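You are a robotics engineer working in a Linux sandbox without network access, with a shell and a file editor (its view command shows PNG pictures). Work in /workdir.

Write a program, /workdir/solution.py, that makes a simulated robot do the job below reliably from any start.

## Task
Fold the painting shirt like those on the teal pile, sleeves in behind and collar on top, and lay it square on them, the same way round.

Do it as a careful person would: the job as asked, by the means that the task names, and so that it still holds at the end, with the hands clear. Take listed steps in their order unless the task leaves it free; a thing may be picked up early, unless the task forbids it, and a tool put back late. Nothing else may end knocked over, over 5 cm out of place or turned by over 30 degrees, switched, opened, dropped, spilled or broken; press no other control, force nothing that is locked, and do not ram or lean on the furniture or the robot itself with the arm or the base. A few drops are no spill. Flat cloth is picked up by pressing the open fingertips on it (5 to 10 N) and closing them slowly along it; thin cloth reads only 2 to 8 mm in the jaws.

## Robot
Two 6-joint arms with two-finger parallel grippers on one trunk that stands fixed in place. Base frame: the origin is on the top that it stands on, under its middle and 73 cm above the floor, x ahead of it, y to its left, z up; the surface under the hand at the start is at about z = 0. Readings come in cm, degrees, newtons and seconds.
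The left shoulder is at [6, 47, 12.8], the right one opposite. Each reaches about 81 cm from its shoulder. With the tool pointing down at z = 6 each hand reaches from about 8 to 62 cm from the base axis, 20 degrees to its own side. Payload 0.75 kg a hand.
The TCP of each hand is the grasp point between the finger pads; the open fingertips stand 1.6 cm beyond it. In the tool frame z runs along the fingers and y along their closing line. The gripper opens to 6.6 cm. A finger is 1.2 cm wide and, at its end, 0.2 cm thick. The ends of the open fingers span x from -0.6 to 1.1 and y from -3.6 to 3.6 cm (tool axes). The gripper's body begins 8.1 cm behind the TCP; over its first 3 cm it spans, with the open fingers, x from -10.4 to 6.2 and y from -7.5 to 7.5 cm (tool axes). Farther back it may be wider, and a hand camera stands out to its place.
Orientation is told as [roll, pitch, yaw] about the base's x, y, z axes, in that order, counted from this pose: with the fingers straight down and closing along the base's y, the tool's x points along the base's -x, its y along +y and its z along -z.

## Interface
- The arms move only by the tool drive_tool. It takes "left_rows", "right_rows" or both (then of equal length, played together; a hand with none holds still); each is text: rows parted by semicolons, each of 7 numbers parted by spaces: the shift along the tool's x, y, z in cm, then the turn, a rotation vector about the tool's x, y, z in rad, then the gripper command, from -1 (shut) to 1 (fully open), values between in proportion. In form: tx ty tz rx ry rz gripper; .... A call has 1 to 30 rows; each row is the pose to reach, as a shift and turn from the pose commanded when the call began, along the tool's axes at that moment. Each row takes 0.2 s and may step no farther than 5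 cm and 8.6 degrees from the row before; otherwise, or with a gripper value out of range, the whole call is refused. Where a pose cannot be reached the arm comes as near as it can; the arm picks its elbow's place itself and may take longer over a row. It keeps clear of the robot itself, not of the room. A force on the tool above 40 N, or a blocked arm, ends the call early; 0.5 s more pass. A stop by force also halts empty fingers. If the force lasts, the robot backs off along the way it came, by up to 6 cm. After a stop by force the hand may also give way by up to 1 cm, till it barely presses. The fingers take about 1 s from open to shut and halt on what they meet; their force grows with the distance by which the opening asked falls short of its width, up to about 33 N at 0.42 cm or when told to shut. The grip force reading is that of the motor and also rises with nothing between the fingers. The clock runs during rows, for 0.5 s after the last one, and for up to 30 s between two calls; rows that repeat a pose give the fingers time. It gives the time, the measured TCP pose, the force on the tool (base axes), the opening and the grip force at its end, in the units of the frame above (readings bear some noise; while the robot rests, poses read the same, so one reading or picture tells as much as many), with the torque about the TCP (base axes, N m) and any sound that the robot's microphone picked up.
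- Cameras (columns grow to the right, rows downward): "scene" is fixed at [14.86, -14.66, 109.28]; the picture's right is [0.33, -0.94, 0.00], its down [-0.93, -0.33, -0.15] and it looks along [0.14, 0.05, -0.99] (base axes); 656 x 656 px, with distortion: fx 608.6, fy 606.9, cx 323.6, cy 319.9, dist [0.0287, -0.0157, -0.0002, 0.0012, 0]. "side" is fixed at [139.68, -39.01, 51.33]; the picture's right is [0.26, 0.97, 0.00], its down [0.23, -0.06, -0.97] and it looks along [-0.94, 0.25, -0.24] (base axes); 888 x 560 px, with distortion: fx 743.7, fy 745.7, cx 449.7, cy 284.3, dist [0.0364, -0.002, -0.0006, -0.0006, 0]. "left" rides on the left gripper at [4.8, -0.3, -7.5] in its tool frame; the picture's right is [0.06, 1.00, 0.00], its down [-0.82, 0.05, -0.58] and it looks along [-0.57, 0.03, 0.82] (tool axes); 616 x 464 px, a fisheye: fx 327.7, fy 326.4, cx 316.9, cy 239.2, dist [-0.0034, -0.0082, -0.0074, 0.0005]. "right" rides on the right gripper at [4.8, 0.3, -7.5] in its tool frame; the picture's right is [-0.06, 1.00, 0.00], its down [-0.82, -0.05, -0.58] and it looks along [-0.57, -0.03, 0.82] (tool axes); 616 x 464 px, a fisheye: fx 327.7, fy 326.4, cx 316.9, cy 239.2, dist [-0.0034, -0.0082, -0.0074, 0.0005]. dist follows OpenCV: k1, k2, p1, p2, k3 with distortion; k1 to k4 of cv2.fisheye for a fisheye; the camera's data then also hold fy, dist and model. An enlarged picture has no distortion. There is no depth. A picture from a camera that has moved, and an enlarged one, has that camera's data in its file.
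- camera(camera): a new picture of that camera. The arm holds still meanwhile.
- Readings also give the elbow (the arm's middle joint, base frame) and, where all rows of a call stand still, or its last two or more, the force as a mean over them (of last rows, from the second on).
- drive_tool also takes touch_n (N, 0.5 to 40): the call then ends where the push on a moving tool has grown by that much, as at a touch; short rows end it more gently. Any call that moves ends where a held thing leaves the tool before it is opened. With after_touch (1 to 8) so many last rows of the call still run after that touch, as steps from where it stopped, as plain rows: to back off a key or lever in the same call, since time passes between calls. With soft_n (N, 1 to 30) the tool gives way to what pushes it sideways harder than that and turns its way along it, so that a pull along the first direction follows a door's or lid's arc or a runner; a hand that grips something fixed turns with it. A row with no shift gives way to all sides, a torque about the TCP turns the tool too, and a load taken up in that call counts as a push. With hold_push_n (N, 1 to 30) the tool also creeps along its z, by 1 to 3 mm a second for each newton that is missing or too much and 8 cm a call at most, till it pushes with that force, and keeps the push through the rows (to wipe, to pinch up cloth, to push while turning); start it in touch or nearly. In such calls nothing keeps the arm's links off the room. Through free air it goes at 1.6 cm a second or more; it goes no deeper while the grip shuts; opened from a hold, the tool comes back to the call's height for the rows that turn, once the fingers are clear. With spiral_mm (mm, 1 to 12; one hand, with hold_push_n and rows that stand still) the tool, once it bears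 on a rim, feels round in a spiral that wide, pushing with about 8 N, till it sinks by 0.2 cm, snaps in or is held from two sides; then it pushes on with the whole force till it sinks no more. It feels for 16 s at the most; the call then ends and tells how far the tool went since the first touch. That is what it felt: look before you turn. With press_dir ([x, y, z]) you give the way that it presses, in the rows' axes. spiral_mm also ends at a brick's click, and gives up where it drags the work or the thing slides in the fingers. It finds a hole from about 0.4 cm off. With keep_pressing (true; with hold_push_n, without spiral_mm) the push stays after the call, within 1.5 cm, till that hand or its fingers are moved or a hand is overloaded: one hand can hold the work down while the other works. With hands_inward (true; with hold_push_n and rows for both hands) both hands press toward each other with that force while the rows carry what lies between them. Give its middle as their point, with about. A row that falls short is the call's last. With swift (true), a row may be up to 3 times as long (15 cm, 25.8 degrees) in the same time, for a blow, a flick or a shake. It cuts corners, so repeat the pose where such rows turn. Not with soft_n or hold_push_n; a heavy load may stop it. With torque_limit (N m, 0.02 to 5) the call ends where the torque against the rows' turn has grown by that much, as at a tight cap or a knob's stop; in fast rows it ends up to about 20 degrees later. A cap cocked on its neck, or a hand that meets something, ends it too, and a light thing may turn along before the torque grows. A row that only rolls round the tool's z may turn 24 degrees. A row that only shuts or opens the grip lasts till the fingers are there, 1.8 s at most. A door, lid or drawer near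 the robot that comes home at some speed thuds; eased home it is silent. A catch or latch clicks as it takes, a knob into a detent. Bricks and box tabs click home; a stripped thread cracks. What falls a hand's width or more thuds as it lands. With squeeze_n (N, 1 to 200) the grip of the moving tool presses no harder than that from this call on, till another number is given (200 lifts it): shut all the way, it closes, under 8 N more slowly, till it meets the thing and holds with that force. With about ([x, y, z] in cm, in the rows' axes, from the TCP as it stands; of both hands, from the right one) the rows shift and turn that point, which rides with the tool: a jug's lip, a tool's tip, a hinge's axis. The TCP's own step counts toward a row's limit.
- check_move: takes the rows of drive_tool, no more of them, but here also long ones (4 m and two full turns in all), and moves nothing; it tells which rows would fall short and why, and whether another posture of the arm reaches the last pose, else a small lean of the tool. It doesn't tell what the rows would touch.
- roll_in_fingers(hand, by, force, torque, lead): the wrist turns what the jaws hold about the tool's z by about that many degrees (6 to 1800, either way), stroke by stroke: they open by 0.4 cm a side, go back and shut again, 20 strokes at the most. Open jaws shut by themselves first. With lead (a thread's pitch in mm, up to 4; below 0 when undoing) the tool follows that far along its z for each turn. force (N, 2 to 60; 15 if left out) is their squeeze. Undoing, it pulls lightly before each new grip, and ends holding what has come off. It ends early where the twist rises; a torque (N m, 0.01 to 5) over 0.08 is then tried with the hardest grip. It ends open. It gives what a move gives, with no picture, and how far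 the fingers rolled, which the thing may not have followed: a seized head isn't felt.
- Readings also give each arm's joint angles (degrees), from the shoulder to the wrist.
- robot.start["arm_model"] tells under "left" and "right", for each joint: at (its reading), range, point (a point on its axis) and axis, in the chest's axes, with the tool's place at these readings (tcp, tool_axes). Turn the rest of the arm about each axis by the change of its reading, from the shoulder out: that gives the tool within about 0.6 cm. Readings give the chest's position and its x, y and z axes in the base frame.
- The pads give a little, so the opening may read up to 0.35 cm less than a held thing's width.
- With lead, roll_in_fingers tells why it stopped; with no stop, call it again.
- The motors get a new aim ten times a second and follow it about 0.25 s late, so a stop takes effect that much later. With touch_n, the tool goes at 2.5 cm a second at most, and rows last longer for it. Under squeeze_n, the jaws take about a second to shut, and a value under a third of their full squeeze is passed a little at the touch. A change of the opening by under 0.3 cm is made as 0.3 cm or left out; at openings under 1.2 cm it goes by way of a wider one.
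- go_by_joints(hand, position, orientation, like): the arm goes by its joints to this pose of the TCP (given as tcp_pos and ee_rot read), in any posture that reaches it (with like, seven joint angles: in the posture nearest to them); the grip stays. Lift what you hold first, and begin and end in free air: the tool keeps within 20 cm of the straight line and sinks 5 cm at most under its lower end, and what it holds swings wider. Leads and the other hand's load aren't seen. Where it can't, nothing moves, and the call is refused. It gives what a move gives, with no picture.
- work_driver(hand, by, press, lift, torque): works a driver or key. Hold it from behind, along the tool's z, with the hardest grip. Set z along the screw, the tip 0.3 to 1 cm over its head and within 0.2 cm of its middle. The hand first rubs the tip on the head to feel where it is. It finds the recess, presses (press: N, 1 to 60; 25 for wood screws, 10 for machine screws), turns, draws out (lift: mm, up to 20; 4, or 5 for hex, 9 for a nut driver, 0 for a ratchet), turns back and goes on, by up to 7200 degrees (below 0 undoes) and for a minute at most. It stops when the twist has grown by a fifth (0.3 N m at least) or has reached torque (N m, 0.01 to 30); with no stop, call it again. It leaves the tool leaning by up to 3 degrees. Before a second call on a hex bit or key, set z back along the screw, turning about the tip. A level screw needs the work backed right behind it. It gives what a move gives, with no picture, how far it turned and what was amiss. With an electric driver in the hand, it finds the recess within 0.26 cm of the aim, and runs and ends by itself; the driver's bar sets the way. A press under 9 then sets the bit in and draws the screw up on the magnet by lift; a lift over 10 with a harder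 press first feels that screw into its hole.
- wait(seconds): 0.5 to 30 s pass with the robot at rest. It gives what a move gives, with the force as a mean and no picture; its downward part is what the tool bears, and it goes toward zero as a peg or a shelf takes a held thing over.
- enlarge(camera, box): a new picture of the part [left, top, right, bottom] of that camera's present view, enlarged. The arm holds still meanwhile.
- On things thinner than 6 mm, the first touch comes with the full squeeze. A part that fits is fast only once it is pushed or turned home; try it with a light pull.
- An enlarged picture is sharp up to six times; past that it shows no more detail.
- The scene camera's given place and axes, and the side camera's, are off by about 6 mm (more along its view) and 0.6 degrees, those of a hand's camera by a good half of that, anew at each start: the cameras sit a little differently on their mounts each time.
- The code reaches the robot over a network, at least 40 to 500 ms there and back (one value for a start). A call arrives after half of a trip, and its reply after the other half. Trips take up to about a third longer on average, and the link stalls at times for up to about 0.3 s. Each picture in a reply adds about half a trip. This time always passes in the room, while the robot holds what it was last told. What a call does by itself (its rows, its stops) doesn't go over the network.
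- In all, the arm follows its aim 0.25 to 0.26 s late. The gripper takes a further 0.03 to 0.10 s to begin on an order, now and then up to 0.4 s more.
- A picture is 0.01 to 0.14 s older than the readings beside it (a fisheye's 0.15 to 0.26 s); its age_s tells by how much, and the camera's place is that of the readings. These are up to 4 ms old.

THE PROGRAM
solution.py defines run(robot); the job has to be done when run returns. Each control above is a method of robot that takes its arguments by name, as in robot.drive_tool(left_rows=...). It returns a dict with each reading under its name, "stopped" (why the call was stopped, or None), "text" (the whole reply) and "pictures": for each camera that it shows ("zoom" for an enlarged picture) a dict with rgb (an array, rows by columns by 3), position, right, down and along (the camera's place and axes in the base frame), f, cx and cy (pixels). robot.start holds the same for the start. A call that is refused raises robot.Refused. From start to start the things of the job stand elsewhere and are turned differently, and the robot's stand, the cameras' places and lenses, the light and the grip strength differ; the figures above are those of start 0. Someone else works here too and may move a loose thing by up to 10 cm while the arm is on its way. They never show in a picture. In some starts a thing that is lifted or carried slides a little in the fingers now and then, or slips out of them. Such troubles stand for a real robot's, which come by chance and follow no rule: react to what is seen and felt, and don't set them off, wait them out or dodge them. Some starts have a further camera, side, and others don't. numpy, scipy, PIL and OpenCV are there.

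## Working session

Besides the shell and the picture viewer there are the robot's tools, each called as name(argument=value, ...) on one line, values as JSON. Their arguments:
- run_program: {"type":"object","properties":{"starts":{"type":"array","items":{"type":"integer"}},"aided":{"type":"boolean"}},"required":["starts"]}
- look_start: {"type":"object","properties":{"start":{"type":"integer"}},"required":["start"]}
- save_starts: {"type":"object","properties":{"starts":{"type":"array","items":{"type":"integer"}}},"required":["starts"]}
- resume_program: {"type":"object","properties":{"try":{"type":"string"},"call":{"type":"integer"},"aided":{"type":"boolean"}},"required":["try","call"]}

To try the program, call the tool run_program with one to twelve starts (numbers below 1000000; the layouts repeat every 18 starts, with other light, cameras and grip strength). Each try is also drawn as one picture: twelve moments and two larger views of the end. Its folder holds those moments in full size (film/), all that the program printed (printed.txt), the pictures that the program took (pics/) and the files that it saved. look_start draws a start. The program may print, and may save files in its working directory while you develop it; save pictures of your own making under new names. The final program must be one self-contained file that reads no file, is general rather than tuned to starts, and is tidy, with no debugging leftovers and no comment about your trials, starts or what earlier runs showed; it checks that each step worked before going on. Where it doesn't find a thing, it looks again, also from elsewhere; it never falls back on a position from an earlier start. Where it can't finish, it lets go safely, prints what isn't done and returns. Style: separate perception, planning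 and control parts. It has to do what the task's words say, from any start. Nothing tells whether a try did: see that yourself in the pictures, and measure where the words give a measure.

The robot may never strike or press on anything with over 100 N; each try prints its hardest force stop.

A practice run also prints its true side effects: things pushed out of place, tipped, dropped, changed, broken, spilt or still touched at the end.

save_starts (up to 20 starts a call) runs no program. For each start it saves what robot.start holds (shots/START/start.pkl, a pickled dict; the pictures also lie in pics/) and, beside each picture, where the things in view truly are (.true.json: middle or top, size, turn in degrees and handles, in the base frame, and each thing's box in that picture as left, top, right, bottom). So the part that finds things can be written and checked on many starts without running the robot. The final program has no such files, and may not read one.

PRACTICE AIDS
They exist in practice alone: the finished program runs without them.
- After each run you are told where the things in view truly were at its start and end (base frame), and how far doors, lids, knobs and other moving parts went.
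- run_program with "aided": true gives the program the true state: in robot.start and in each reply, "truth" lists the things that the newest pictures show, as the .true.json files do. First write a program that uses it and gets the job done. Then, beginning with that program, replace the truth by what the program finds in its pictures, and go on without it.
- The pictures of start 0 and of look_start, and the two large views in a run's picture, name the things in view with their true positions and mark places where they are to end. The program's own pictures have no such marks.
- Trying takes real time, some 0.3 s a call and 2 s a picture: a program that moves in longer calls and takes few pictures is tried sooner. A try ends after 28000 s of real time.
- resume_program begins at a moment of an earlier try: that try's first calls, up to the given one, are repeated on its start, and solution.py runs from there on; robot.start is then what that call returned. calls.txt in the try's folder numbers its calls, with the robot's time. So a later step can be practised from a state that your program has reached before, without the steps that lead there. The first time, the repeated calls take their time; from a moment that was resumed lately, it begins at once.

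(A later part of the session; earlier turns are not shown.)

```bash
cd /workdir && sed -n 255,310p dev/s2_see.py; cat dev/s3_control.py
```

```text
            heading = wrapped(flower.heading + 90.0 * quarter)
            place = Place(flower.origin - PILE_FLOWER * direction(heading), heading)
            if near is not None and (place.differs(near)[0] > 16.0 or place.differs(near)[1] > 45.0):
                continue
            seen = sample(view.seen, place.points(inner))
            score = (sample(view.cloth, place.points(inner)) @ seen) / max(seen.sum(), 30.0) + 0.3 * clearness
            if score > best_score:
                best, best_score = place, score
    return best


def whole_flower(view, place):
    return sample(view.seen, place.points([(PILE_FLOWER + x, y) for x in (-3, 3) for y in (-3, 3)])).min() > 0.5


def pile_moved(view, pile):
    """Whether the view shows bare table where the pile was, or a stretch of cloth that is neither pile nor shirt."""
    footprint = (outside(pile, PILE_HALF - 3.0, GRID) == 0.0) & view.seen
    shirt = view.shirt(pile)
    stray = view.cloth & (outside(pile, PILE_HALF, GRID) > 3.5) & (True if shirt is None else ~grown(shirt, 1.0))
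    return area(footprint & ~view.cloth) > 15.0 or area(grown(stray, -0.5)) > 20.0


def resampled(line, distances):
    walked = np.concatenate([[0.0], np.cumsum(np.linalg.norm(np.diff(line, axis=0), axis=1))])
    return np.column_stack([np.interp(distances, walked, line[:, k]) for k in (0, 1)])


@dataclass
class Neckline:
    """The collar on the cloth's outline; the place's heading points from it into the shirt."""
    place: Place
    misfit: float
    edge: np.ndarray

    def shoulder(self, side, along):
        """The point so far along the edge from the collar's middle, and the way out of the cloth there."""
        root = self.place.points(resampled(HALF_SHIRT, [8.0])[0] * [1, side])
        index = np.argmin(np.linalg.norm(self.edge - root, axis=1)) - int(round(side * (along - 8.0) / CELL))
        before, point, after = (self.edge[(index + step) % len(self.edge)] for step in (-7, 0, 7))
        return point, direction(bearing(after - before) - 90.0)

    def reach(self, side):
        """The farthest that the outline is still where the open shirt's shoulder is, and runs as that does."""
        for along in np.arange(17.0, 8.0, -0.5):
            point, out = self.shoulder(side, along)
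            drop = side * wrapped(bearing(resampled(HALF_SHIRT, [along])[0] * [1, side]) - bearing(self.place.local(point)))
            if drop < 14.0 and abs(wrapped(bearing(out) - self.place.heading - 160.0 * side)) < 33.0:
                return along
        return 8.0


def find_neckline(mask, span=9.5):
    edge = outline(mask)
    steps = np.arange(-int(span / CELL), int(span / CELL) + 1)
    pieces = edge[(np.arange(len(edge))[:, None] + steps) % len(edge)] @ [1.0, 1j]
# ---------------------------------------------------------------------------
# Control: arm geometry
# ---------------------------------------------------------------------------

SHOULDER = {hand: np.array([6.0, 47.0 * SIDE[hand], 12.8]) for hand in HANDS}
TOOL_DOWN = np.diag([-1.0, 1.0, -1.0])
WRIST_TO_TCP = 20.0
WRIST_REACH = 57.0
WRIST_ROLL = 163.0
FINGERTIP = 1.6
FULL_OPENING = 6.6
ARM_LENGTH = 60.6
COLUMN_CLEARANCE = 19.0
LONGEST_ROW = 4.9
PARKED = {"left": (29.0, 56.0, 31.0), "right": (30.0, -48.0, 28.0)}
EXTRA_LEANS = np.array([(x, y) for x in range(-90, 91, 2) for y in range(-90, 91, 2) if np.hypot(x, y) <= 90], float)


@dataclass
class Pose:
    position: np.ndarray
    axes: np.ndarray

    def shifted(self, shift):
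        return Pose(self.position + np.asarray(shift, float), self.axes)

    def toward(self, other, share):
        turn = Rotation.from_matrix(self.axes.T @ other.axes).as_rotvec()
        return Pose(self.position + share * (other.position - self.position),
                    self.axes @ turn_matrix(share * turn))

    def angle_to(self, other):
        return np.degrees(Rotation.from_matrix(self.axes.T @ other.axes).magnitude())

    @property
    def tip(self):
        return self.position + FINGERTIP * self.axes[:, 2]

    @property
    def yaw(self):
        """The turn about the vertical that remains once the lean is taken out."""
        upright = Rotation.align_vectors([[0, 0, -1.0]], [self.axes[:, 2]])[0].as_matrix() @ self.axes
        return bearing(-upright[:2, 0])

    @property
    def lean(self):
        return np.degrees(np.arccos(np.clip(-self.axes[2, 2], -1.0, 1.0))) * unit(self.axes[:2, 2])


def outward(hand, point):
    return unit(np.asarray(point, float)[:2] - SHOULDER[hand][:2])


def tool_pose(tip, yaw, lean=(0.0, 0.0)):
    """The pose with the fingertips at tip, closing across yaw, and pointing lean degrees off straight down."""
    axes = turn_matrix(np.radians([lean[1], -lean[0], 0.0])) @ turn_matrix([0, 0, np.radians(yaw)]) @ TOOL_DOWN
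    return Pose(np.asarray(tip, float) - FINGERTIP * axes[:, 2], axes)


def pointing(leans):
    """The direction of the fingers for each lean."""
    angle = np.radians(np.linalg.norm(leans, axis=-1, keepdims=True))
    return np.concatenate([np.radians(leans) * np.sinc(angle / np.pi), -np.cos(angle)], axis=-1)


def within_reach(hand, tip, fingers, spare=0.0):
    """For each finger direction, whether the wrist is neither too far out, too near the robot nor bent too far."""
    wrist = np.asarray(tip, float) - (WRIST_TO_TCP + FINGERTIP) * fingers
    arm = wrist - SHOULDER[hand]
    length, span = np.linalg.norm(arm, axis=1), np.linalg.norm(arm[:, :2], axis=1)
    aside = SIDE[hand] * wrist[:, 1]
    clear = wrist[:, 0] > 17.8 - 0.25 * aside
    slope = np.arctan2(span, arm[:, 2]) + np.arccos(np.minimum(length / ARM_LENGTH, 1.0))
    bend = np.sin(slope) * np.sum(arm[:, :2] * fingers[:, :2], axis=1) / span + np.cos(slope) * fingers[:, 2]
    body = np.asarray(tip, float) - 11.0 * fingers - SHOULDER[hand]
    clear &= np.linalg.norm(body[:, :2], axis=1) > COLUMN_CLEARANCE
    return clear & (length > 16.0) & (length < WRIST_REACH - spare) & (bend > np.cos(np.radians(118.0)))


def leaning_pose(hand, tip, yaw, lean=(0.0, 0.0), level=False):
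    """tool_pose with the least further lean that the arm needs, or None; level keeps the fingertips equally high."""
    way = bearing(outward(hand, tip))
    yaw = way + np.clip(yaw - way if abs(yaw - way) < 215.0 else wrapped(yaw - way), -WRIST_ROLL, WRIST_ROLL)
    leans = np.asarray(lean, float) + EXTRA_LEANS
    cost = np.linalg.norm(EXTRA_LEANS, axis=1)
    if level:
        askew = np.abs(leans @ direction(yaw + 90.0))
        cost = np.where((askew < 12.0) & (np.linalg.norm(leans, axis=1) < 52.0), cost + 6.0 * askew, np.inf)
    cost[~within_reach(hand, tip, pointing(leans))] = np.inf
    best = np.argmin(cost)
    return tool_pose(tip, yaw, leans[best]) if np.isfinite(cost[best]) else None


def hand_pose(hand, tip, yaw, lean=(0.0, 0.0), level=False):
    pose = leaning_pose(hand, tip, yaw, lean, level)
    if pose is None:
        raise Setback(f"the {hand} hand can't reach {np.round(tip, 1)}")
    return pose


def arm_joints(hand, pose):
    """How far the shoulder and the elbow are bent, and how far out the wrist is."""
    arm = pose.position - WRIST_TO_TCP * pose.axes[:, 2] - SHOULDER[hand]
    half, span = np.arccos(min(np.linalg.norm(arm) / ARM_LENGTH, 1.0)), np.linalg.norm(arm[:2])
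    return np.degrees([np.arctan2(span, arm[2]) - half, 2.0 * half]), span


@dataclass(frozen=True)
class Slack:
    """Friction holds the shoulder and the elbow back while they lift, so the command has to lead the hand."""
    lifting: tuple = (0.0, 0.0)
    lead: tuple = (0.0, 0.0, 0.0)

    def after(self, hand, last, pose):
        (bends, span), radial = arm_joints(hand, pose), at_height(outward(hand, pose.position), 0.0)
        lifting = np.clip(self.lifting + (arm_joints(hand, last)[0] - bends) / 0.8, 0.0, 1.0)
        lags = np.radians([0.0156 * span - 0.6, -0.15] + lifting * [0.0414 * span + 0.6, 1.1])
        elbow = SHOULDER[hand] + ARM_LENGTH / 2 * np.dot(direction(bends[0]), [[0.0, 0.0, 1.0], radial])
        change = np.cross(np.cross(radial, [0.0, 0.0, 1.0]), lags @ (pose.position - [SHOULDER[hand], elbow])) - self.lead
        room = max(LONGEST_ROW - np.linalg.norm(pose.position - last.position), 0.0)
        return Slack(lifting, self.lead + unit(change) * min(np.linalg.norm(change), room))


def jaw_yaw(hand, point, closing, near=None):
    """The yaw, nearest to near or to the arm's own direction, at which the jaws close along the given line."""
    near = bearing(outward(hand, point)) if near is None else near
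    return near + wrapped(bearing(closing) + 90.0 - near, 180.0)


# ---------------------------------------------------------------------------
# Control: motion
# ---------------------------------------------------------------------------

class Arms:
    """Moves the hands along paths given in the base frame."""

    ROWS_PER_CALL = 30
    TURN_PER_ROW = 8.0
    LOOK_HEIGHT = 4.5
    RETRY_TILTS = (0.0, 7.0, -6.0)

    def __init__(self, robot):
        self.robot = robot
        self.reading = robot.start if "time" in robot.start else robot.wait(seconds=0.5)
        self.offset = {hand: np.zeros(3) for hand in HANDS}
        self.aim = {hand: self.pose(hand) for hand in HANDS}
        self.slack = {hand: Slack() for hand in HANDS}
        self.jaws = {hand: self.opening(hand) if self.opening(hand) > 1.5 else 0.0 for hand in HANDS}

    def pose(self, hand):
        turn = Rotation.from_euler("xyz", self.reading[f"{hand}_ee_rot"], degrees=True)
        return Pose(self.reading[f"{hand}_tcp_pos"] - self.offset[hand], turn.as_matrix() @ TOOL_DOWN)

    def register(self, hand, shift):
        """Notes by how much this hand's readings are off from the top view, where it now works."""
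        self.aim[hand] = self.aim[hand].shifted(self.offset[hand] - at_height(shift, 0.0))
        self.offset[hand] = at_height(shift, 0.0)

    def reachable(self, hand, pose):
        """The pose itself, or the same fingertips with the lean that the arm needs."""
        tip = pose.tip + self.offset[hand]
        if within_reach(hand, tip, pose.axes[None, :, 2], spare=-1.5)[0]:
            return pose
        leaning = leaning_pose(hand, tip, pose.yaw, pose.lean)
        return pose if leaning is None else leaning.shifted(-self.offset[hand])

    def opening(self, hand):
        return self.reading[f"{hand}_opening"]

    def order(self, control, **arguments):
        try:
            self.reading = control(**arguments)
        except self.robot.Refused as refusal:
            raise Setback(str(refusal)) from refusal

    def drive(self, steps, **options):
        """One call with a list of (pose, jaw opening) for each hand; returns how many of the rows were run."""
        rows, slacks = {}, {}
        for hand, sequence in steps.items():
            last, slack = self.aim[hand], self.slack[hand]
            start, numbers, slacks[hand] = last.shifted(slack.lead), [], []
            for pose, jaws in sequence:
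                slack, last = slack if "hold_push_n" in options else slack.after(hand, last, pose), pose
                slacks[hand].append(slack)
                numbers.append((*start.axes.T @ (pose.position + slack.lead - start.position),
                                *Rotation.from_matrix(start.axes.T @ pose.axes).as_rotvec(),
                                2.0 * jaws / FULL_OPENING - 1.0))
            rows[f"{hand}_rows"] = "; ".join(" ".join(f"{value:.4f}" for value in row) for row in numbers)
        self.order(self.robot.drive_tool, **rows, **options)
        short = re.search(r"(\w+) hand out of reach.*?row (\d+)", self.reading["text"])
        done = int(short[2]) if short else len(next(iter(steps.values())))
        for hand, sequence in steps.items():
            (self.aim[hand], self.jaws[hand]), self.slack[hand] = sequence[done - 1], slacks[hand][done - 1]
            if self.reading["stopped"] or (short and short[1] == hand):
                self.aim[hand], self.slack[hand] = self.pose(hand), Slack()
        return done

    def subdivided(self, stops, step):
        """The stops, each a pose for every hand, with as many more between them as rows of that length need."""
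        last, rows = self.aim, []
        for stop in stops:
            count = int(np.ceil(max(max(np.linalg.norm(pose.position - last[hand].position) / step,
                                        last[hand].angle_to(pose) / self.TURN_PER_ROW, 1.0)
                                    for hand, pose in stop.items()) - 1e-6))
            rows += [{hand: last[hand].toward(pose, (k + 1) / count) for hand, pose in stop.items()}
                     for k in range(count)]
            last = stop
        return rows

    def follow(self, paths, step=4.0, jaws=None, **options):
        """Runs through equally long lists of poses, one list a hand, at about step cm a row."""
        stops = self.subdivided([dict(zip(paths, poses)) for poses in zip(*paths.values())], step)
        stops = [{hand: self.reachable(hand, pose) for hand, pose in stop.items()} for stop in stops]
        shortfalls = 0
        while stops:
            stops = self.subdivided(stops, min(step + 1.5, LONGEST_ROW))
            rows = stops[:self.ROWS_PER_CALL]
            done = self.drive({hand: [(row[hand], self.jaws[hand] if jaws is None else jaws) for row in rows]
                               for hand in paths}, **options)
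            shortfalls += done < len(rows)
            if self.reading["stopped"] or shortfalls > 6:
                raise Setback(self.reading["stopped"] or "the way is out of reach")
            stops = stops[done:]

    def move(self, poses, **options):
        self.follow({hand: [pose] for hand, pose in poses.items()}, **options)

    def set_jaws(self, hands, opening, rows=1, **options):
        self.drive({hand: [(self.aim[hand], self.jaws[hand] + (opening - self.jaws[hand]) * (k + 1) / rows)
                           for k in range(rows)] for hand in hands}, **options)

    def settle(self, poses):
        """Takes out what the soft joints leave of the way, sideways; returns the poses to ask for."""
        return {hand: pose.shifted(0.8 * (pose.position - self.pose(hand).position) * [1, 1, 0])
                for hand, pose in poses.items()}

    def arrive(self, paths, **options):
        """Follows the paths and then makes up for what the hands have fallen short by."""
        self.follow(paths, **options)
        self.move(self.settle({hand: path[-1] for hand, path in paths.items()}))

    def carry(self, paths, **options):
        """Takes cloth along the paths; if a hand loses it, both go back the way they came."""
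        paths = {hand: [self.aim[hand]] + path for hand, path in paths.items()}
        try:
            self.arrive({hand: path[1:] for hand, path in paths.items()}, **options)
            self.check_grips(paths)
        except Setback as setback:
            passed = np.argmin(sum(np.linalg.norm([pose.position - self.aim[hand].position for pose in path], axis=1)
                                   for hand, path in paths.items()))
            self.follow({hand: path[passed:0:-1] + [path[0].shifted([0, 0, 1.0])] for hand, path in paths.items()},
                        **options)
            raise Missed(str(setback)) from setback

    def press(self, steps, push):
        """Runs the steps while the hands press straight down."""
        down = unit(sum(self.aim[hand].axes.T @ [0.0, 0.0, -1.0] for hand in steps))
        return self.drive(steps, hold_push_n=push, press_dir=down.tolist())

    def take_hold(self, hand, pinch, push=8.0):
        """Presses the open fingertips on the cloth and shuts them along it; returns where they took hold."""
        sweep = at_height(-pinch.out * pinch.opening / 2, 0.0)
        self.press({hand: [(self.aim[hand], pinch.opening)] * 8}, push)
        grip = Pose(self.pose(hand).position + sweep, pinch.pose.axes)
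        done = self.press({hand: [(self.aim[hand].shifted(share * sweep), pinch.opening * (1 - share))
                                  for share in (0.25, 0.5, 0.75, 1.0)]}, push)
        if done < 4 or self.reading["stopped"]:
            self.set_jaws([hand], 0.0, 2)
        else:
            self.aim[hand] = self.aim[hand].shifted([0, 0, self.pose(hand).position[2] - self.aim[hand].position[2]])
        return grip

    def pinch(self, pinches, least):
        """Takes hold with each hand, anew with the jaws tilted while they hold less than that much cloth."""
        grips = {}
        for tilt in self.RETRY_TILTS:
            rest = {hand: pinch.tilted(tilt) for hand, pinch in pinches.items() if hand not in grips}
            poses = {hand: pinch.pose for hand, pinch in rest.items()}
            self.move({hand: pose.shifted([0, 0, 3.0]) for hand, pose in poses.items()}, step=1.5,
                      jaws=max(pinch.opening for pinch in rest.values()))
            self.move({hand: pose.shifted([0, 0, 1.8]) for hand, pose in self.settle(poses).items()}, step=1.5)
            for hand, pinch in rest.items():
                grip = self.take_hold(hand, pinch)
                if self.holds(hand) and self.opening(hand) > least:
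                    grips[hand] = grip
                else:
                    self.drive({hand: [(self.aim[hand].shifted(at_height(pinch.out * opening / 2, 0.3)), opening)
                                       for opening in (1.5, 3.0)]})
            if len(grips) == len(pinches):
                return grips
        raise Missed("the jaws took too little cloth")

    def slide(self, paths, jaws=1.5, push=4.0):
        """Presses the fingertips on the cloth at the paths' first poses and takes it along them."""
        self.hover({hand: path[0] for hand, path in paths.items()}, 1.2, jaws)
        self.set_jaws(paths, jaws, 6, hold_push_n=push)
        self.drive({hand: [(pose.shifted([0, 0, 1.2]), jaws) for pose in path[1:]] for hand, path in paths.items()},
                   hold_push_n=push)
        self.move({hand: self.aim[hand].shifted([0, 0, 8.0]) for hand in paths}, step=2.5)

    def stroke(self, paths, jaws=5.0, push=1.5):
        """Draws the fingertips lightly over the cloth along the paths."""
        self.hover({hand: path[0] for hand, path in paths.items()}, 1.2, jaws)
        self.press({hand: [(self.aim[hand], jaws)] * 6 for hand in paths}, push)
        self.press({hand: [(pose.shifted([0, 0, 1.2]), jaws) for pose in path[1:]] for hand, path in paths.items()}, push)
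        self.move({hand: self.aim[hand].shifted([0, 0, 8.0]) for hand in paths}, step=2.5)

    def feel_table(self, hand, pose):
        """The height at which the readings have the fingertips when these touch the table, or None if it isn't there."""
        self.hover({hand: pose}, 1.8 - pose.tip[2])
        self.press({hand: [(self.aim[hand], FULL_OPENING)] * 9}, 3.0)
        height = self.pose(hand).tip[2]
        self.move({hand: pose.shifted([0, 0, 11.0])})
        return height if -0.3 < height < 1.5 else None

    def holds(self, hand):
        return self.jaws[hand] == 0.0 and 0.07 < self.opening(hand) < 2.0

    def check_grips(self, hands):
        for hand in hands:
            if not self.holds(hand):
                raise Setback(f"the cloth has slipped out of the {hand} hand")

    def release(self, strokes, opening=2.2, rise=8.0):
        """Opens the jaws, strokes the pinched edge flat along the given shifts and lifts the hands."""
        self.set_jaws(strokes, opening, 2)
        self.follow({hand: [hand_pose(hand, self.aim[hand].tip + at_height(stroke, up), self.aim[hand].yaw,
                                      self.aim[hand].lean) for up in (0.3, rise)]
                     for hand, stroke in strokes.items()}, step=2.0)

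    def release_edge(self, hands, out):
        """Opens the jaws outward, so that the cloth stays where the inner fingertips have it, and lifts the hands."""
        self.drive({hand: [(self.aim[hand].shifted(at_height(out * opening / 2, 0.0)), opening)
                           for opening in (1.5, 3.0)] for hand in hands})
        self.follow({hand: [self.aim[hand].shifted(at_height(1.5 * out, up)) for up in (0.5, 9.0)] for hand in hands},
                    step=2.0)

    def go(self, hand, pose):
        """Goes by the joints through free air, which also makes the commanded pose a known one again."""
        self.register(hand, (0.0, 0.0))
        turn = Rotation.from_matrix(pose.axes @ TOOL_DOWN).as_euler("xyz", degrees=True)
        way = bearing(outward(hand, pose.position))
        posture = [-SIDE[hand] * way, 0.0, 0.0, 90.0, 0.0, 70.0, SIDE[hand] * wrapped(pose.yaw - way)]
        self.order(self.robot.go_by_joints, hand=hand, position=pose.position.tolist(), orientation=turn.tolist(),
                   like=[float(angle) for angle in posture])
        self.aim[hand], self.slack[hand] = self.pose(hand) if self.reading["stopped"] else pose, Slack()

    def hover(self, poses, height, jaws=FULL_OPENING):
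        """Brings the hands over the poses, well apart at first, and down to that height above them."""
        middle = np.mean([pose.tip for pose in poses.values()], axis=0)
        for hand, pose in sorted(poses.items(), key=lambda item: item[1].tip[0]):
            aside = np.clip(13.0 - np.linalg.norm(pose.tip - middle), 0.0, 6.0) * (len(poses) - 1) * SIDE[hand]
            self.go(hand, hand_pose(hand, pose.tip + [0.0, aside, 14.0], pose.yaw, pose.lean))
        self.follow({hand: [pose.shifted([0, 0, height + 5.0]), pose.shifted([0, 0, height])]
                     for hand, pose in poses.items()}, step=3.0, jaws=jaws)

    def park(self, hands=HANDS):
        """Takes the hands out of the way; first the one that is farther out, as the other would run into it."""
        for hand in sorted(hands, key=lambda hand: -self.aim[hand].position[0]):
            pose = hand_pose(hand, PARKED[hand], 0.0)
            if np.linalg.norm(self.aim[hand].position - pose.position) > 0.1:
                self.go(hand, pose)
```

```bash
cd /workdir && cat dev/s4_plan.py
```

```text
# ---------------------------------------------------------------------------
# Planning: sliding the pile
# ---------------------------------------------------------------------------

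PUSH_LEANS = (20.0, 28.0, 12.0, 6.0)
PUSH_HEIGHT = 0.8
PUSH_CLEARANCE = 0.5
PUSH_RUN_UP = 3.0
FRICTION_RADIUS = 8.6
DOCK_FARTHEST = 41.5
AXLE = 6.0
ROBOT_FEET = ((np.zeros(2), 4.5), *((SHOULDER[hand][:2], 11.5) for hand in HANDS))


@dataclass(frozen=True)
class Push:
    """An arc along which two fingertips can slide the pile without losing it; way is counted from its heading."""
    start: Place
    way: float
    length: float
    turn: float

    @classmethod
    def between(cls, start, end):
        chord, turn = end.origin - start.origin, wrapped(end.heading - start.heading)
        return cls(start, bearing(chord) - start.heading - turn / 2,
                   max(np.linalg.norm(chord) / np.sinc(turn / 360.0), 1e-3), turn)

    def place(self, share=1.0):
        turn = share * self.turn
        chord = share * self.length * np.sinc(turn / 360.0) * direction(self.start.heading + self.way + turn / 2)
        return Place(self.start.origin + chord, self.start.heading + turn)

    def first_part(self):
        """As much of the push as can be made without a look."""
        share = 1.0 if self.length < 32.0 else 1.0 - 20.0 / self.length
        return Push(self.start, self.way, share * self.length, share * self.turn)

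    @property
    def slant(self):
        return wrapped(self.way, 90.0)

    @property
    def face(self):
        """Half the depth and half the width of the pile as seen by the fingers."""
        return PILE_HALF if round((self.way - self.slant) / 90.0) % 2 == 0 else PILE_HALF[::-1]

    @property
    def contact(self):
        """Where the line of the needed force meets the pushed side, to the left of its middle."""
        lever = -np.radians(self.turn) / self.length * FRICTION_RADIUS ** 2
        return lever / np.cos(np.radians(self.slant)) - self.face[0] * np.tan(np.radians(self.slant))

    @property
    def cost(self):
        """Pushes on the rounded fold or on the collar end tend to shift the shirts against each other."""
        end = {0: 10.0, 2: 30.0}.get(round((self.way - self.slant) / 90.0) % 4, 0.0)
        return 15.0 + self.length + 0.06 * self.slant ** 2 + 0.15 * self.contact ** 2 + end

    def fingers(self, share, back=0.0):
        """The point between the fingertips, and the way they push."""
        place, limit = self.place(share), self.face[1] - 5.2
        facing = Place(place.origin, place.heading + self.way - self.slant)
        return facing.point(-self.face[0] - 0.8 - back, np.clip(self.contact, -limit, limit)), facing.heading

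    def stages(self):
        return [(0.0, PUSH_RUN_UP)] + [(share, 0.0) for share in np.linspace(0, 1, 7)] + [(1.0, PUSH_RUN_UP)]

    def steady(self):
        return abs(self.slant) < 21.0 and abs(self.contact) < self.face[1] - 4.0

    def pusher(self):
        """The hand and the lean with which the whole push is within reach, or None."""
        stages = [self.fingers(share, back) for share, back in self.stages()[::2]]
        for lean in PUSH_LEANS:
            for hand in HANDS:
                if all(within_reach(hand, at_height(tip, PUSH_HEIGHT), pointing(lean * direction(way)[None]))[0]
                       and (lean < 25.0 or motor_leads(hand, tip, way)) for tip, way in stages):
                    return hand, lean
        return None

    def path(self):
        hand, lean = self.pusher()
        stages = [self.fingers(share, back) for share, back in self.stages()]
        tip, middle = stages[4]
        yaw = middle if all(motor_leads(hand, *stage) for stage in stages[::2]) else middle + 180.0
        natural = bearing(outward(hand, tip))
        yaw = natural + wrapped(yaw - natural)
        return hand, [hand_pose(hand, at_height(tip, PUSH_HEIGHT), yaw + way - middle, lean * direction(way))
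                      for tip, way in stages]

    def clear(self, bounds, cloth):
        for share, back in self.stages():
            place, (tip, _) = self.place(share), self.fingers(share, back)
            if np.any(place.origin > np.maximum(bounds, self.start.origin + 0.01)):
                return False
            if any(outside(place, PILE_HALF, foot) < min(radius + 1.0, outside(self.start, PILE_HALF, foot) - 0.3)
                   for foot, radius in ROBOT_FEET):
                return False
            if len(cloth) and (np.linalg.norm(cloth - tip, axis=1).min() < 5.0
                               or (share > 0.3 and outside(place, PILE_HALF, cloth).min() < 1.0)):
                return False
        return self.pusher() is not None


def motor_leads(hand, tip, way):
    """Whether the wrist rolls far enough to turn the gripper's motor that way, where a lean lifts it."""
    return abs(wrapped(way - bearing(outward(hand, tip)))) < WRIST_ROLL - 5.0


def plan_pushes(start, goals, bounds, cloth=(), most=3):
    """The cheapest few pushes that take the pile to one of the goals (place, cost), or None.

    bounds limits the x and y of its middle, so that it stays on the table; cloth holds points to keep off.
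    """
    fringe = [(0.0, [])]
    for count in range(most):
        options = []
        for cost, pushes in fringe:
            for goal, extra in goals:
                last = Push.between(pushes[-1].place() if pushes else start, goal)
                if last.steady():
                    options.append((cost + last.cost + extra, pushes + [last]))
        for _, pushes in sorted(options, key=lambda option: option[0]):
            if all(push.clear(bounds, cloth) for push in pushes[::-1]):
                return pushes
        lengths = np.arange(3.0, 28.0, 2.0 + 2.0 * count)
        fringe = [(cost + push.cost, pushes + [push])
                  for cost, pushes in fringe if not pushes or pushes[-1].clear(bounds, cloth)
                  for way in (0.0, 90.0, 180.0, 270.0) for bend in np.linspace(-4.8, 4.8, 9 - 4 * min(count, 1))
                  for length in lengths
                  for push in [Push(pushes[-1].place() if pushes else start, way, length, bend * length)]
                  if push.steady() and count + 1 < most]
    return None


def docked(pile, packet, spare=0.0):
    """Whether the pile lies ahead of the packet so that this one can be pinched and drawn onto it."""
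    corners = pile.local(packet.place.points(packet.half * [[1.0, 0.7], [1.0, -0.7]]))
    reach = np.linalg.norm(pile.point(8.8, -6.5) - SHOULDER["right"][:2])
    return (4.2 + spare < -PILE_HALF[0] - corners[:, 0].max() < 16.0 - spare
            and abs(corners[:, 1].mean()) < 5.5 - 2.0 * spare and abs(wrapped(pile.heading - packet.place.heading)) < 20.0
            and pile.origin[0] < DOCK_FARTHEST + 2.0 - spare and reach < 70.0 - 2.0 * spare)


def dock_goals(packet):
    axle, heading = packet.place.point(-AXLE), packet.place.heading
    goals = [(Place(axle + (AXLE + packet.half[0] + gap + PILE_HALF[0]) * direction(heading + swing), heading + swing + skew),
              0.6 * abs(swing + skew + 4.0) + abs(skew + 4.0) + 1.5 * abs(gap - 6.5))
             for gap in (6.0, 7.0, 8.5) for swing in np.arange(-12.0, 13.0, 4.0) for skew in (-7.0, -4.0, 0.0)]
    return [(place, cost + 3.0 * max(place.origin[0] - DOCK_FARTHEST + 2.5, 0.0))
            for place, cost in goals if docked(place, packet, 1.2) and place.origin[0] < DOCK_FARTHEST]


def goals_near(place, shift=1.5, turn=7.0):
    return [(Place(place.origin + [x * shift, y * shift], place.heading + k * turn), 4.0 * (abs(x) + abs(y) + abs(k)))
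            for x in (-1, 0, 1) for y in (-1, 0, 1) for k in (-1, 0, 1)]


# ---------------------------------------------------------------------------
# Planning: pinches and the ways that the cloth is taken along
# ---------------------------------------------------------------------------

OTHER = {"left": "right", "right": "left"}
LAY_REACH = 14.0
LAY_SLACK = 1.0
CUFF_LINE = 9.8
HEM_GRIP = 40.0
HEM_LINE = 10.5
HEM_STROKE = 1.5
HALF_FOLD_LINE = 24.4
COLLAR_SLANT = 25.0
COLLAR_INSIDE = (3.6, 2.8)
COLLAR_RAISE = 11.0
COLLAR_ARC = 0.42
COLLAR_WIDEN = 0.3
TOWED = Place(np.array([12.0, -17.5]), 30.0)
TOW_LAG = 12.0
CLIMB_LAG = np.array([1.2, 0.5])

# The hands' x, z, forward lean and slack: the hem swings out and is drawn back over the table, face down.
LIFT = ((36.0, 20.0, 0.0, 0.0), (40.0, 38.0, 10.0, 0.0), (44.0, 46.0, 25.0, 0.0))
SWING = ((52.0, 41.0, 50.0, 0.0), (56.0, 39.0, 85.0, 0.0), (56.0, 35.0, 80.0, 0.0), (46.0, 31.0, 80.0, 0.0),
         (36.0, 20.0, 65.0, 0.0))
LANDING = ((28.0, 11.0, 35.0, 0.0), (24.0, 7.5, 20.0, 0.4), (20.5, 3.5, 10.0, 0.9), (18.5, 1.3, 5.0, 1.0),
           (13.3, 1.0, 0.0, 0.0))

# Where the point between the hands is, and how far they have turned about it.
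HALF_TURN = ((35.0, 4.0, 42.0, 50.0), (31.0, 8.0, 34.0, 105.0), (31.0, 5.0, 12.0, 105.0), (31.0, -3.0, 1.5, 105.0))

# How far the grips are past the pile's middle, and their height.
CLIMB = ((-14.0, 6.5), (-9.0, 7.8), (0.0, 7.8), (5.0, 6.8))


@dataclass
class Pinch:
    """A pinch of an edge: one fingertip stays on the cloth at spot, and the other sweeps the edge toward it."""
    pose: Pose
    spot: np.ndarray
    out: np.ndarray
    opening: float

    def tilted(self, angle):
        """The same pinch with the sweeping fingertip lower."""
        return Pinch(tool_pose(self.pose.tip, self.pose.yaw, self.pose.lean - angle * self.out),
                     self.spot, self.out, self.opening)


def edge_pinch(hand, edge, out, inside, opening, lean=(0.0, 0.0), near=None, z=0.0):
    out = unit(out)
    spot = np.asarray(edge, float) - inside * out
    middle = spot + out * opening / 2
    shut = hand_pose(hand, at_height(spot, z), jaw_yaw(hand, middle, out, near), lean, level=True)
    return Pinch(hand_pose(hand, at_height(middle, z), shut.yaw, shut.lean, level=True), spot, out, opening)


def lean_apart(hand, distance):
    """The lean that keeps two grippers clear of each other whose fingertips are so far apart."""
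    return np.array([0.0, -SIDE[hand]]) * np.clip(2.6 * (26.5 - distance), 0.0, 32.0)


def pair_pinches(edges):
    """A pinch for each hand at the two edges (point, way out), the left hand's first."""
    apart = np.linalg.norm(edges[0][0] - edges[1][0]) - 2.0
    return {hand: edge_pinch(hand, point, out, 2.7, 4.6, lean_apart(hand, apart), near=-75.0 * SIDE[hand])
            for hand, (point, out) in zip(HANDS, edges)}


def shoulder_pinches(neckline, reaches):
    """A pinch for each hand on the shoulders, so far along them, and where on the open shirt's edge that is."""
    reaches = {side: min(along, LAY_REACH) for side, along in reaches.items()}
    sides = sorted(reaches, key=lambda side: -neckline.shoulder(side, reaches[side])[0][1])
    return (pair_pinches([neckline.shoulder(side, reaches[side]) for side in sides]),
            {hand: resampled(HALF_SHIRT, [reaches[side]])[0] - [4.6, 0.5] for hand, side in zip(HANDS, sides)})


def tip_pinches(mask, skip):
    """Pinches of two tips that are far apart, passing over so many of the best pairs, and the hold between them."""
    tips = outer_tips(mask, np.zeros(2))
    pairs = sorted(((left, right) for left in tips for right in tips if left[0][1] > right[0][1] + 14.0),
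                   key=lambda pair: -np.linalg.norm(pair[0][0] - pair[1][0]))
    pinches = first_feasible(pair_pinches, [(pair,) for pair in pairs[skip:] + pairs[:skip]])
    half = np.clip(np.linalg.norm(pinches["left"].spot - pinches["right"].spot) / 2, 7.0, 20.0)
    return pinches, {hand: np.array([0.0, half]) for hand in HANDS}


def laying_line(pile):
    """The y along which the shirt is laid, so that its sleeve stays clear of the pile."""
    return np.clip(pile.points(PILE_HALF * [[-1, -1], [0, -1]])[:, 1].min() - 29.0, -3.0, 0.0)


def setting_down_paths(poses):
    """Lowers what hangs from these hands so that it is drawn out on the table."""
    start = 14.0 if len(poses) == 2 else -8.0
    return {hand: [hand_pose(hand, point, -90.0 * SIDE[hand]) for point in
                   ((38.0, SIDE[hand] * start, min(pose.tip[2], 36.0)), (24.0, SIDE[hand] * 15.0, 2.0))]
            for hand, pose in poses.items()}


def remedies(sprawl):
    """What may help a shirt that lies lengthwise, short of laying it anew; a hand stands for the sleeve on its side."""
    if area(sprawl.mask) < 1000.0:
        return []
    rumpled = max(sprawl.faults[name] for name in ("body", "wrinkles", "beyond")) > 1.0
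    short = [hand for hand in sorted(HANDS, key=lambda hand: sprawl.reaches[SIDE[hand]])
             if sprawl.reaches[SIDE[hand]] < 12.5 or (not rumpled and sprawl.spread.tucked(SIDE[hand]) > MOST_TUCKED)]
    return ["brush"] * bool(short) + short + ["collar"] * bool(sprawl.faults["collar"] > 1.0 and not rumpled)


def lay_paths(holds, middle, stages):
    """The stages as poses of the hands that hold the shoulders; a little slack lets the sleeves land outward."""
    apart = holds["left"][1] + holds["right"][1]
    most = np.clip((apart - 15.0) / 2, 0.0, 4.0 * LAY_SLACK)
    return {hand: [hand_pose(hand, [x + ahead * (z < 15.0), middle + SIDE[hand] * (out - most * slack), z], -90.0 * SIDE[hand],
                             lean_apart(hand, apart - 2 * most * slack) + [lean, 0.0])
                   for x, z, lean, slack in stages]
            for hand, (ahead, out) in holds.items()}


def half_turn_paths(holds):
    """Sets the shoulders down turned so far that each hand will next take the other one."""
    half = (holds["left"][1] + holds["right"][1]) / 2
    lean = max(np.linalg.norm(lean_apart("left", 2.0 * half)), 10.0)
    return {hand: [hand_pose(hand, at_height([x, y] + SIDE[hand] * half * direction(90.0 - turn), z),
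                             -90.0 * SIDE[hand] - turn, -SIDE[hand] * lean * direction(90.0 - turn))
                   for x, y, z, turn in HALF_TURN] for hand in HANDS}


def drag_plan(tip, out, end, z=0.0):
    """The hand, the pinch and the path that drag the cloth by a tip to the given end."""
    def by(hand):
        goal = np.array([end[0], SIDE[hand] * max(SIDE[hand] * end[1], -16.0)])
        if np.linalg.norm(tip - SHOULDER[hand][:2]) > (60.0 if hand == "right" else 68.0):
            raise Setback(f"the {hand} hand can't reach the shirt")
        pinch, way = edge_pinch(hand, tip, out, 3.0, 5.0, z=z), unit(goal - tip)
        yaw = pinch.pose.yaw + np.clip(wrapped(bearing(way) - bearing(out)), -60.0, 60.0)
        side = np.array([goal[0], tip[1] + 0.55 * (goal[1] - tip[1])])
        return hand, pinch, [hand_pose(hand, at_height(pinch.spot, z + 6.0), pinch.pose.yaw, pinch.pose.lean)] + [
            hand_pose(hand, at_height(point, up), yaw) for point, up in ((side, z + 7.0), (goal - 2.0 * way, 5.0), (goal, 1.5))]

    return first_feasible(by, [("right",), ("left",)])


def draw_apart_plan(mask, skip):
    """Drags a heap by a tip toward the side with more room, which brings out the shoulders."""
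    side = -1.0 if GRID[mask][:, 1].mean() > -8.0 else 1.0
    tips = outer_tips(mask, np.array([0.1, 0.33 * side]))
    return first_feasible(drag_plan, [(tip, out, (28.0, 12.0 if side > 0 else np.clip(tip[1] - 20.0, -32.0, -19.0)))
                                      for tip, out in tips[skip:] + tips[:skip]])


def shift_plan(mask, shift):
    """Drags the cloth by a leading tip so that it moves by about that much."""
    return first_feasible(drag_plan, [(tip, out, np.clip(tip + shift + 4.0 * unit(shift), (17.0, -32.0), (44.0, 22.0)))
                                      for tip, out in outer_tips(mask, 3.0 * unit(shift))])


def trailing_paths(place):
    """Both hands slide the body away from the collar, which draws out what is tucked under there."""
    return {hand: [hand_pose(hand, at_height(place.point(ahead, SIDE[hand] * 12.5), 0.3), -55.0 * SIDE[hand])
                   for ahead in np.arange(24.0, 33.1, 1.5)] for hand in HANDS}


def brush_paths(place):
    """Both hands stroke from the middle of the back outward, which turns out sleeves that lie on it."""
    return {hand: [hand_pose(hand, at_height(place.point(11.0, SIDE[hand] * out), 0.6), place.heading - 90.0 * SIDE[hand],
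                             [0.0, -30.0 * SIDE[hand]] @ place.axes) for out in np.arange(5.5, 22.0, 1.0)]
            for hand in HANDS}


def working_place(own, aside):
    """Where the shirt should lie to have its own side folded: shifted toward the hand that has to reach across."""
    return Place(np.array([5.8, -SIDE[own] * aside]), 0.0)


def folding_place(own):
    """Where the shirt is pulled by the side that is held; the second side's pull leaves the collar in the middle."""
    return working_place(own, 3.0) if own == "left" else Place(np.array([5.8, 0.0]), 4.0)


def slide_paths(spread, goal, folded):
    """Two fingertips pressed on the leading side, near its ends, take the shirt to the goal."""
    place = spread.place
    far = "left" if goal.point(25.0)[1] > place.point(25.0)[1] else "right"
    side = SIDE[far]
    out = -0.5 if side in folded else min(spread.side(side, 36.0), HEM[1]) - 2.2
    spots = {far: (36.0, side * out), OTHER[far]: (7.5, side * 7.2)}
    length = max(np.linalg.norm(goal.points(spot) - place.points(spot)) for spot in spots.values())
    stages = [Place(place.origin + share * (goal.origin - place.origin),
                    place.heading + share * (goal.heading - place.heading))
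              for share in np.linspace(0.0, 1.0, 2 + int(length / 1.5))]
    paths = {}
    for hand, spot in spots.items():
        ends = [hand_pose(hand, at_height(end.points(spot), 0.3), bearing(outward(hand, goal.points(spot))))
                for end in (place, goal)]
        lean = max((end.lean for end in ends), key=np.linalg.norm)
        paths[hand] = [hand_pose(hand, at_height(stage.points(spot), 0.3), ends[1].yaw, lean) for stage in stages]
    return paths


def first_feasible(plan, choices):
    """The plan for the first of the choices that the arms can carry out."""
    for choice in choices:
        try:
            return plan(*choice)
        except Setback:
            continue
    raise Setback("the cloth is out of reach")


def side_pinches(spread, own):
    """The own hand takes the cuff; the other reaches across for the side, near the hem."""
    side, place = SIDE[own], spread.place
    grip = min(HEM_GRIP, spread.hem(12.0 * side) - 2.4)

    def across(ahead, slant):
        edge = place.point(ahead, side * spread.side(side, ahead))
        return edge_pinch(OTHER[own], edge, direction(place.heading + side * slant), 2.4, 4.6, z=0.2)

    return {own: edge_pinch(own, place.points(spread.cuff(side)), [-0.1, side] @ place.axes, 2.2, 4.6),
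            OTHER[own]: first_feasible(across, [(grip - short, slant) for short in (0.0, 3.0)
                                                for slant in (118.0, 130.0, 140.0)])}


def pull_paths(place, goal, grips):
    """Lifts what is held a little and pulls the shirt by it from place to goal."""
    return {hand: [hand_pose(hand, at_height(where.points(place.local(grip.tip[:2])), 2.0), grip.yaw, grip.lean)
                   for where in (place, goal)] for hand, grip in grips.items()}


def side_fold_paths(place, own, grips):
    """Arcs that turn the side that is held over its fold line."""
    side, paths = SIDE[own], {}
    for hand, grip in grips.items():
        ahead, out = place.local(grip.tip[:2])
        line, rest, trail = (CUFF_LINE, 1.6, 22.0) if hand == own else (HEM_LINE, 2.0, 0.0)
        radius = side * out - line
        height = radius + 1.0 if hand != own else 0.9 * radius
        paths[hand] = [hand_pose(hand, at_height(place.point(ahead, side * (line + radius * np.cos(np.pi * share))),
                                                 height * np.sin(np.pi * share) + rest * share),
                                 grip.yaw, grip.lean + [0.0, -side * trail * share] @ place.axes)
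                       for share in (0.2, 0.33, 0.5, 0.67, 0.8, 0.92, 1.0)]
    return paths


def collar_pinches(strip):
    """Pinches of the strip's two corners at the collar end, each through the body and the side that lies on it."""
    pinches = {}
    for hand in HANDS:
        side = SIDE[hand]
        aside = side * (strip.side(side, 6.0) - COLLAR_INSIDE[1])
        spot = strip.place.point(strip.top(aside) + COLLAR_INSIDE[0], aside)
        yaw = strip.place.heading - side * (90.0 + COLLAR_SLANT)
        pinches[hand] = edge_pinch(hand, spot, direction(yaw - 90.0 * side), 0.0, 5.2, 26.0 * direction(yaw), near=yaw)
    return pinches


def raising_paths(grips):
    """Lifts the collar, which draws the hem back from the table's edge."""
    return {hand: [hand_pose(hand, grip.tip + [0.0, 0.0, share * COLLAR_RAISE], grip.yaw, grip.lean) for share in (0.3, 1.0)]
            for hand, grip in grips.items()}


def half_fold_paths(strip, grips, drawn_back):
    """Arcs that take the collar past the hem; the jaws end as the mirror image of how they began."""
    paths = {}
    for hand, grip in grips.items():
        (ahead, out), side = strip.place.local(grip.tip[:2]), SIDE[hand]
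        span, paths[hand] = 2.0 * (HALF_FOLD_LINE - ahead), []
        for share in (0.2, 0.35, 0.5, 0.65, 0.8, 0.92, 1.0):
            tip = strip.place.point(ahead - drawn_back + span * share, out + side * COLLAR_WIDEN * share)
            height = 2.3 * share + COLLAR_ARC * span * max(np.sin(np.pi * share), 0.0) ** 0.8
            yaw = grip.yaw + 2.0 * COLLAR_SLANT * side * share
            paths[hand].append(hand_pose(hand, at_height(tip, height), yaw, 30.0 * direction(yaw)))
    return paths


def towed(packet):
    place = packet.place
    return np.all(np.less(Place(place.point(-AXLE), place.heading).differs(TOWED), (7.0, 15.0))) and dock_goals(packet)


def tow_pinch(packet):
    place = packet.place
    return edge_pinch("right", place.point(packet.half[0]), direction(place.heading), 2.6, 5.0,
                      near=wrapped(place.heading - 280.0) + 30.0).tilted(5.0)


def tow_path(packet, grip):
    """Takes the packet by its fold, like a cart by its shaft, round to the place behind the dock."""
    place, heading = packet.place, wrapped(packet.place.heading - 280.0) + 280.0
    start = place.point(-AXLE)
    corner = place.point(-AXLE + np.clip(start[0] - 31.0, 0.0, 16.0))
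    course = heading + wrapped(bearing(TOWED.origin - corner) - heading, 180.0)
    if np.linalg.norm(TOWED.origin - corner) < 5.0:
        course = heading
    final = TOWED.heading + 360.0 + np.clip(0.3 * (TOWED.heading + 360.0 - course), -TOW_LAG, TOW_LAG)
    shaft = place.local(grip.tip[:2]) + [AXLE, 0.0]
    stops = [(start, heading)]
    for axle, first, last in ((corner, heading, course), (TOWED.origin, course, final)):
        stops += [(axle, way) for way in np.linspace(first, last, 2 + int(abs(last - first) / 10))]
    return [hand_pose("right", at_height(Place(axle, way).points(shaft), 1.8), grip.yaw + way - heading)
            for axle, way in stops], direction(final)


def surface(pile, point):
    """How high the table or the pile is under the point."""
    return PILE_TOP * np.clip(1.0 - outside(pile, PILE_HALF, point) / 4.0, 0.0, 1.0)


def corner_pinches(packet, pile):
    """Pinches near both ends of the fold; the left jaws close askew, so that their wrist can lean away from the robot."""
    place, pinches = packet.place, {}
    for hand, way, lean in (("left", np.clip(12.0, place.heading - 25.0, place.heading), 20.0), ("right", place.heading, -28.0)):
        edge = place.point(packet.half[0], SIDE[hand] * (packet.half[1] - 2.8))
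        pinches[hand] = edge_pinch(hand, edge, direction(way), 2.6, 5.0, lean * direction(way - 90.0) - 7.0 * direction(way),
                                   near=way - 90.0, z=surface(pile, edge))
    return pinches


def climb_paths(packet, grips, pile):
    """Up over the pile's collar end and along it, till the packet's middle is over the pile's."""
    reached = max(pile.local(grip.tip[:2])[0] for grip in grips.values())
    paths = {}
    for hand, grip in grips.items():
        ahead, aside = packet.place.local(grip.tip[:2]) + CLIMB_LAG
        yaw = grip.yaw + wrapped(pile.heading - packet.place.heading)
        stages = [stage for stage in CLIMB if stage[0] > reached + 1.0] + [(ahead, PILE_TOP + 1.3)]
        paths[hand] = [hand_pose(hand, grip.tip + [0.0, 0.0, 1.8], grip.yaw, grip.lean)] + [
            hand_pose(hand, at_height(pile.point(past, aside), z), yaw, [0.0, -20.0 * SIDE[hand]] @ pile.axes)
            for past, z in stages]
    return paths


def pull_off_plan(packet, pile):
    """Drags the shirt off the pile by the right side of its collar end."""
    edge = packet.place.point(-packet.half[0] + 5.0, -packet.half[1])
    return drag_plan(edge, direction(packet.place.heading - 90.0), (20.0, -42.0), surface(pile, edge))


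def viewing_pose(hand, target):
    """A pose from which the hand's camera looks down on the target past the fingers, widest along x if it can."""
    choices = [(np.hypot(x, y) + 0.3 * turn - 1.6 * distance, -SIDE[hand] * (90.0 - turn), (x, y), distance)
               for x in range(-36, 37, 9) for y in range(-36, 37, 9) for turn in (0, 30, 60, 90)
               for distance in (54.0, 46.0, 38.0)]
    for _, yaw, lean, distance in sorted(choices):
        axes = tool_pose([0, 0, 0], yaw, lean).axes
        sight = axes @ [-np.sin(np.radians(8.0)), 0.0, np.cos(np.radians(8.0))]
        tip = at_height(target, 0.0) - distance * sight + axes @ [-4.8, 0.0, 7.5 + FINGERTIP]
        if tip[0] > 14.0 and abs(tip[1]) < 58.0 and within_reach(hand, tip + [-1.0, 0.0, 0.5], axes[None, :, 2])[0]:
            return tool_pose(tip, yaw, lean)
    return None
```

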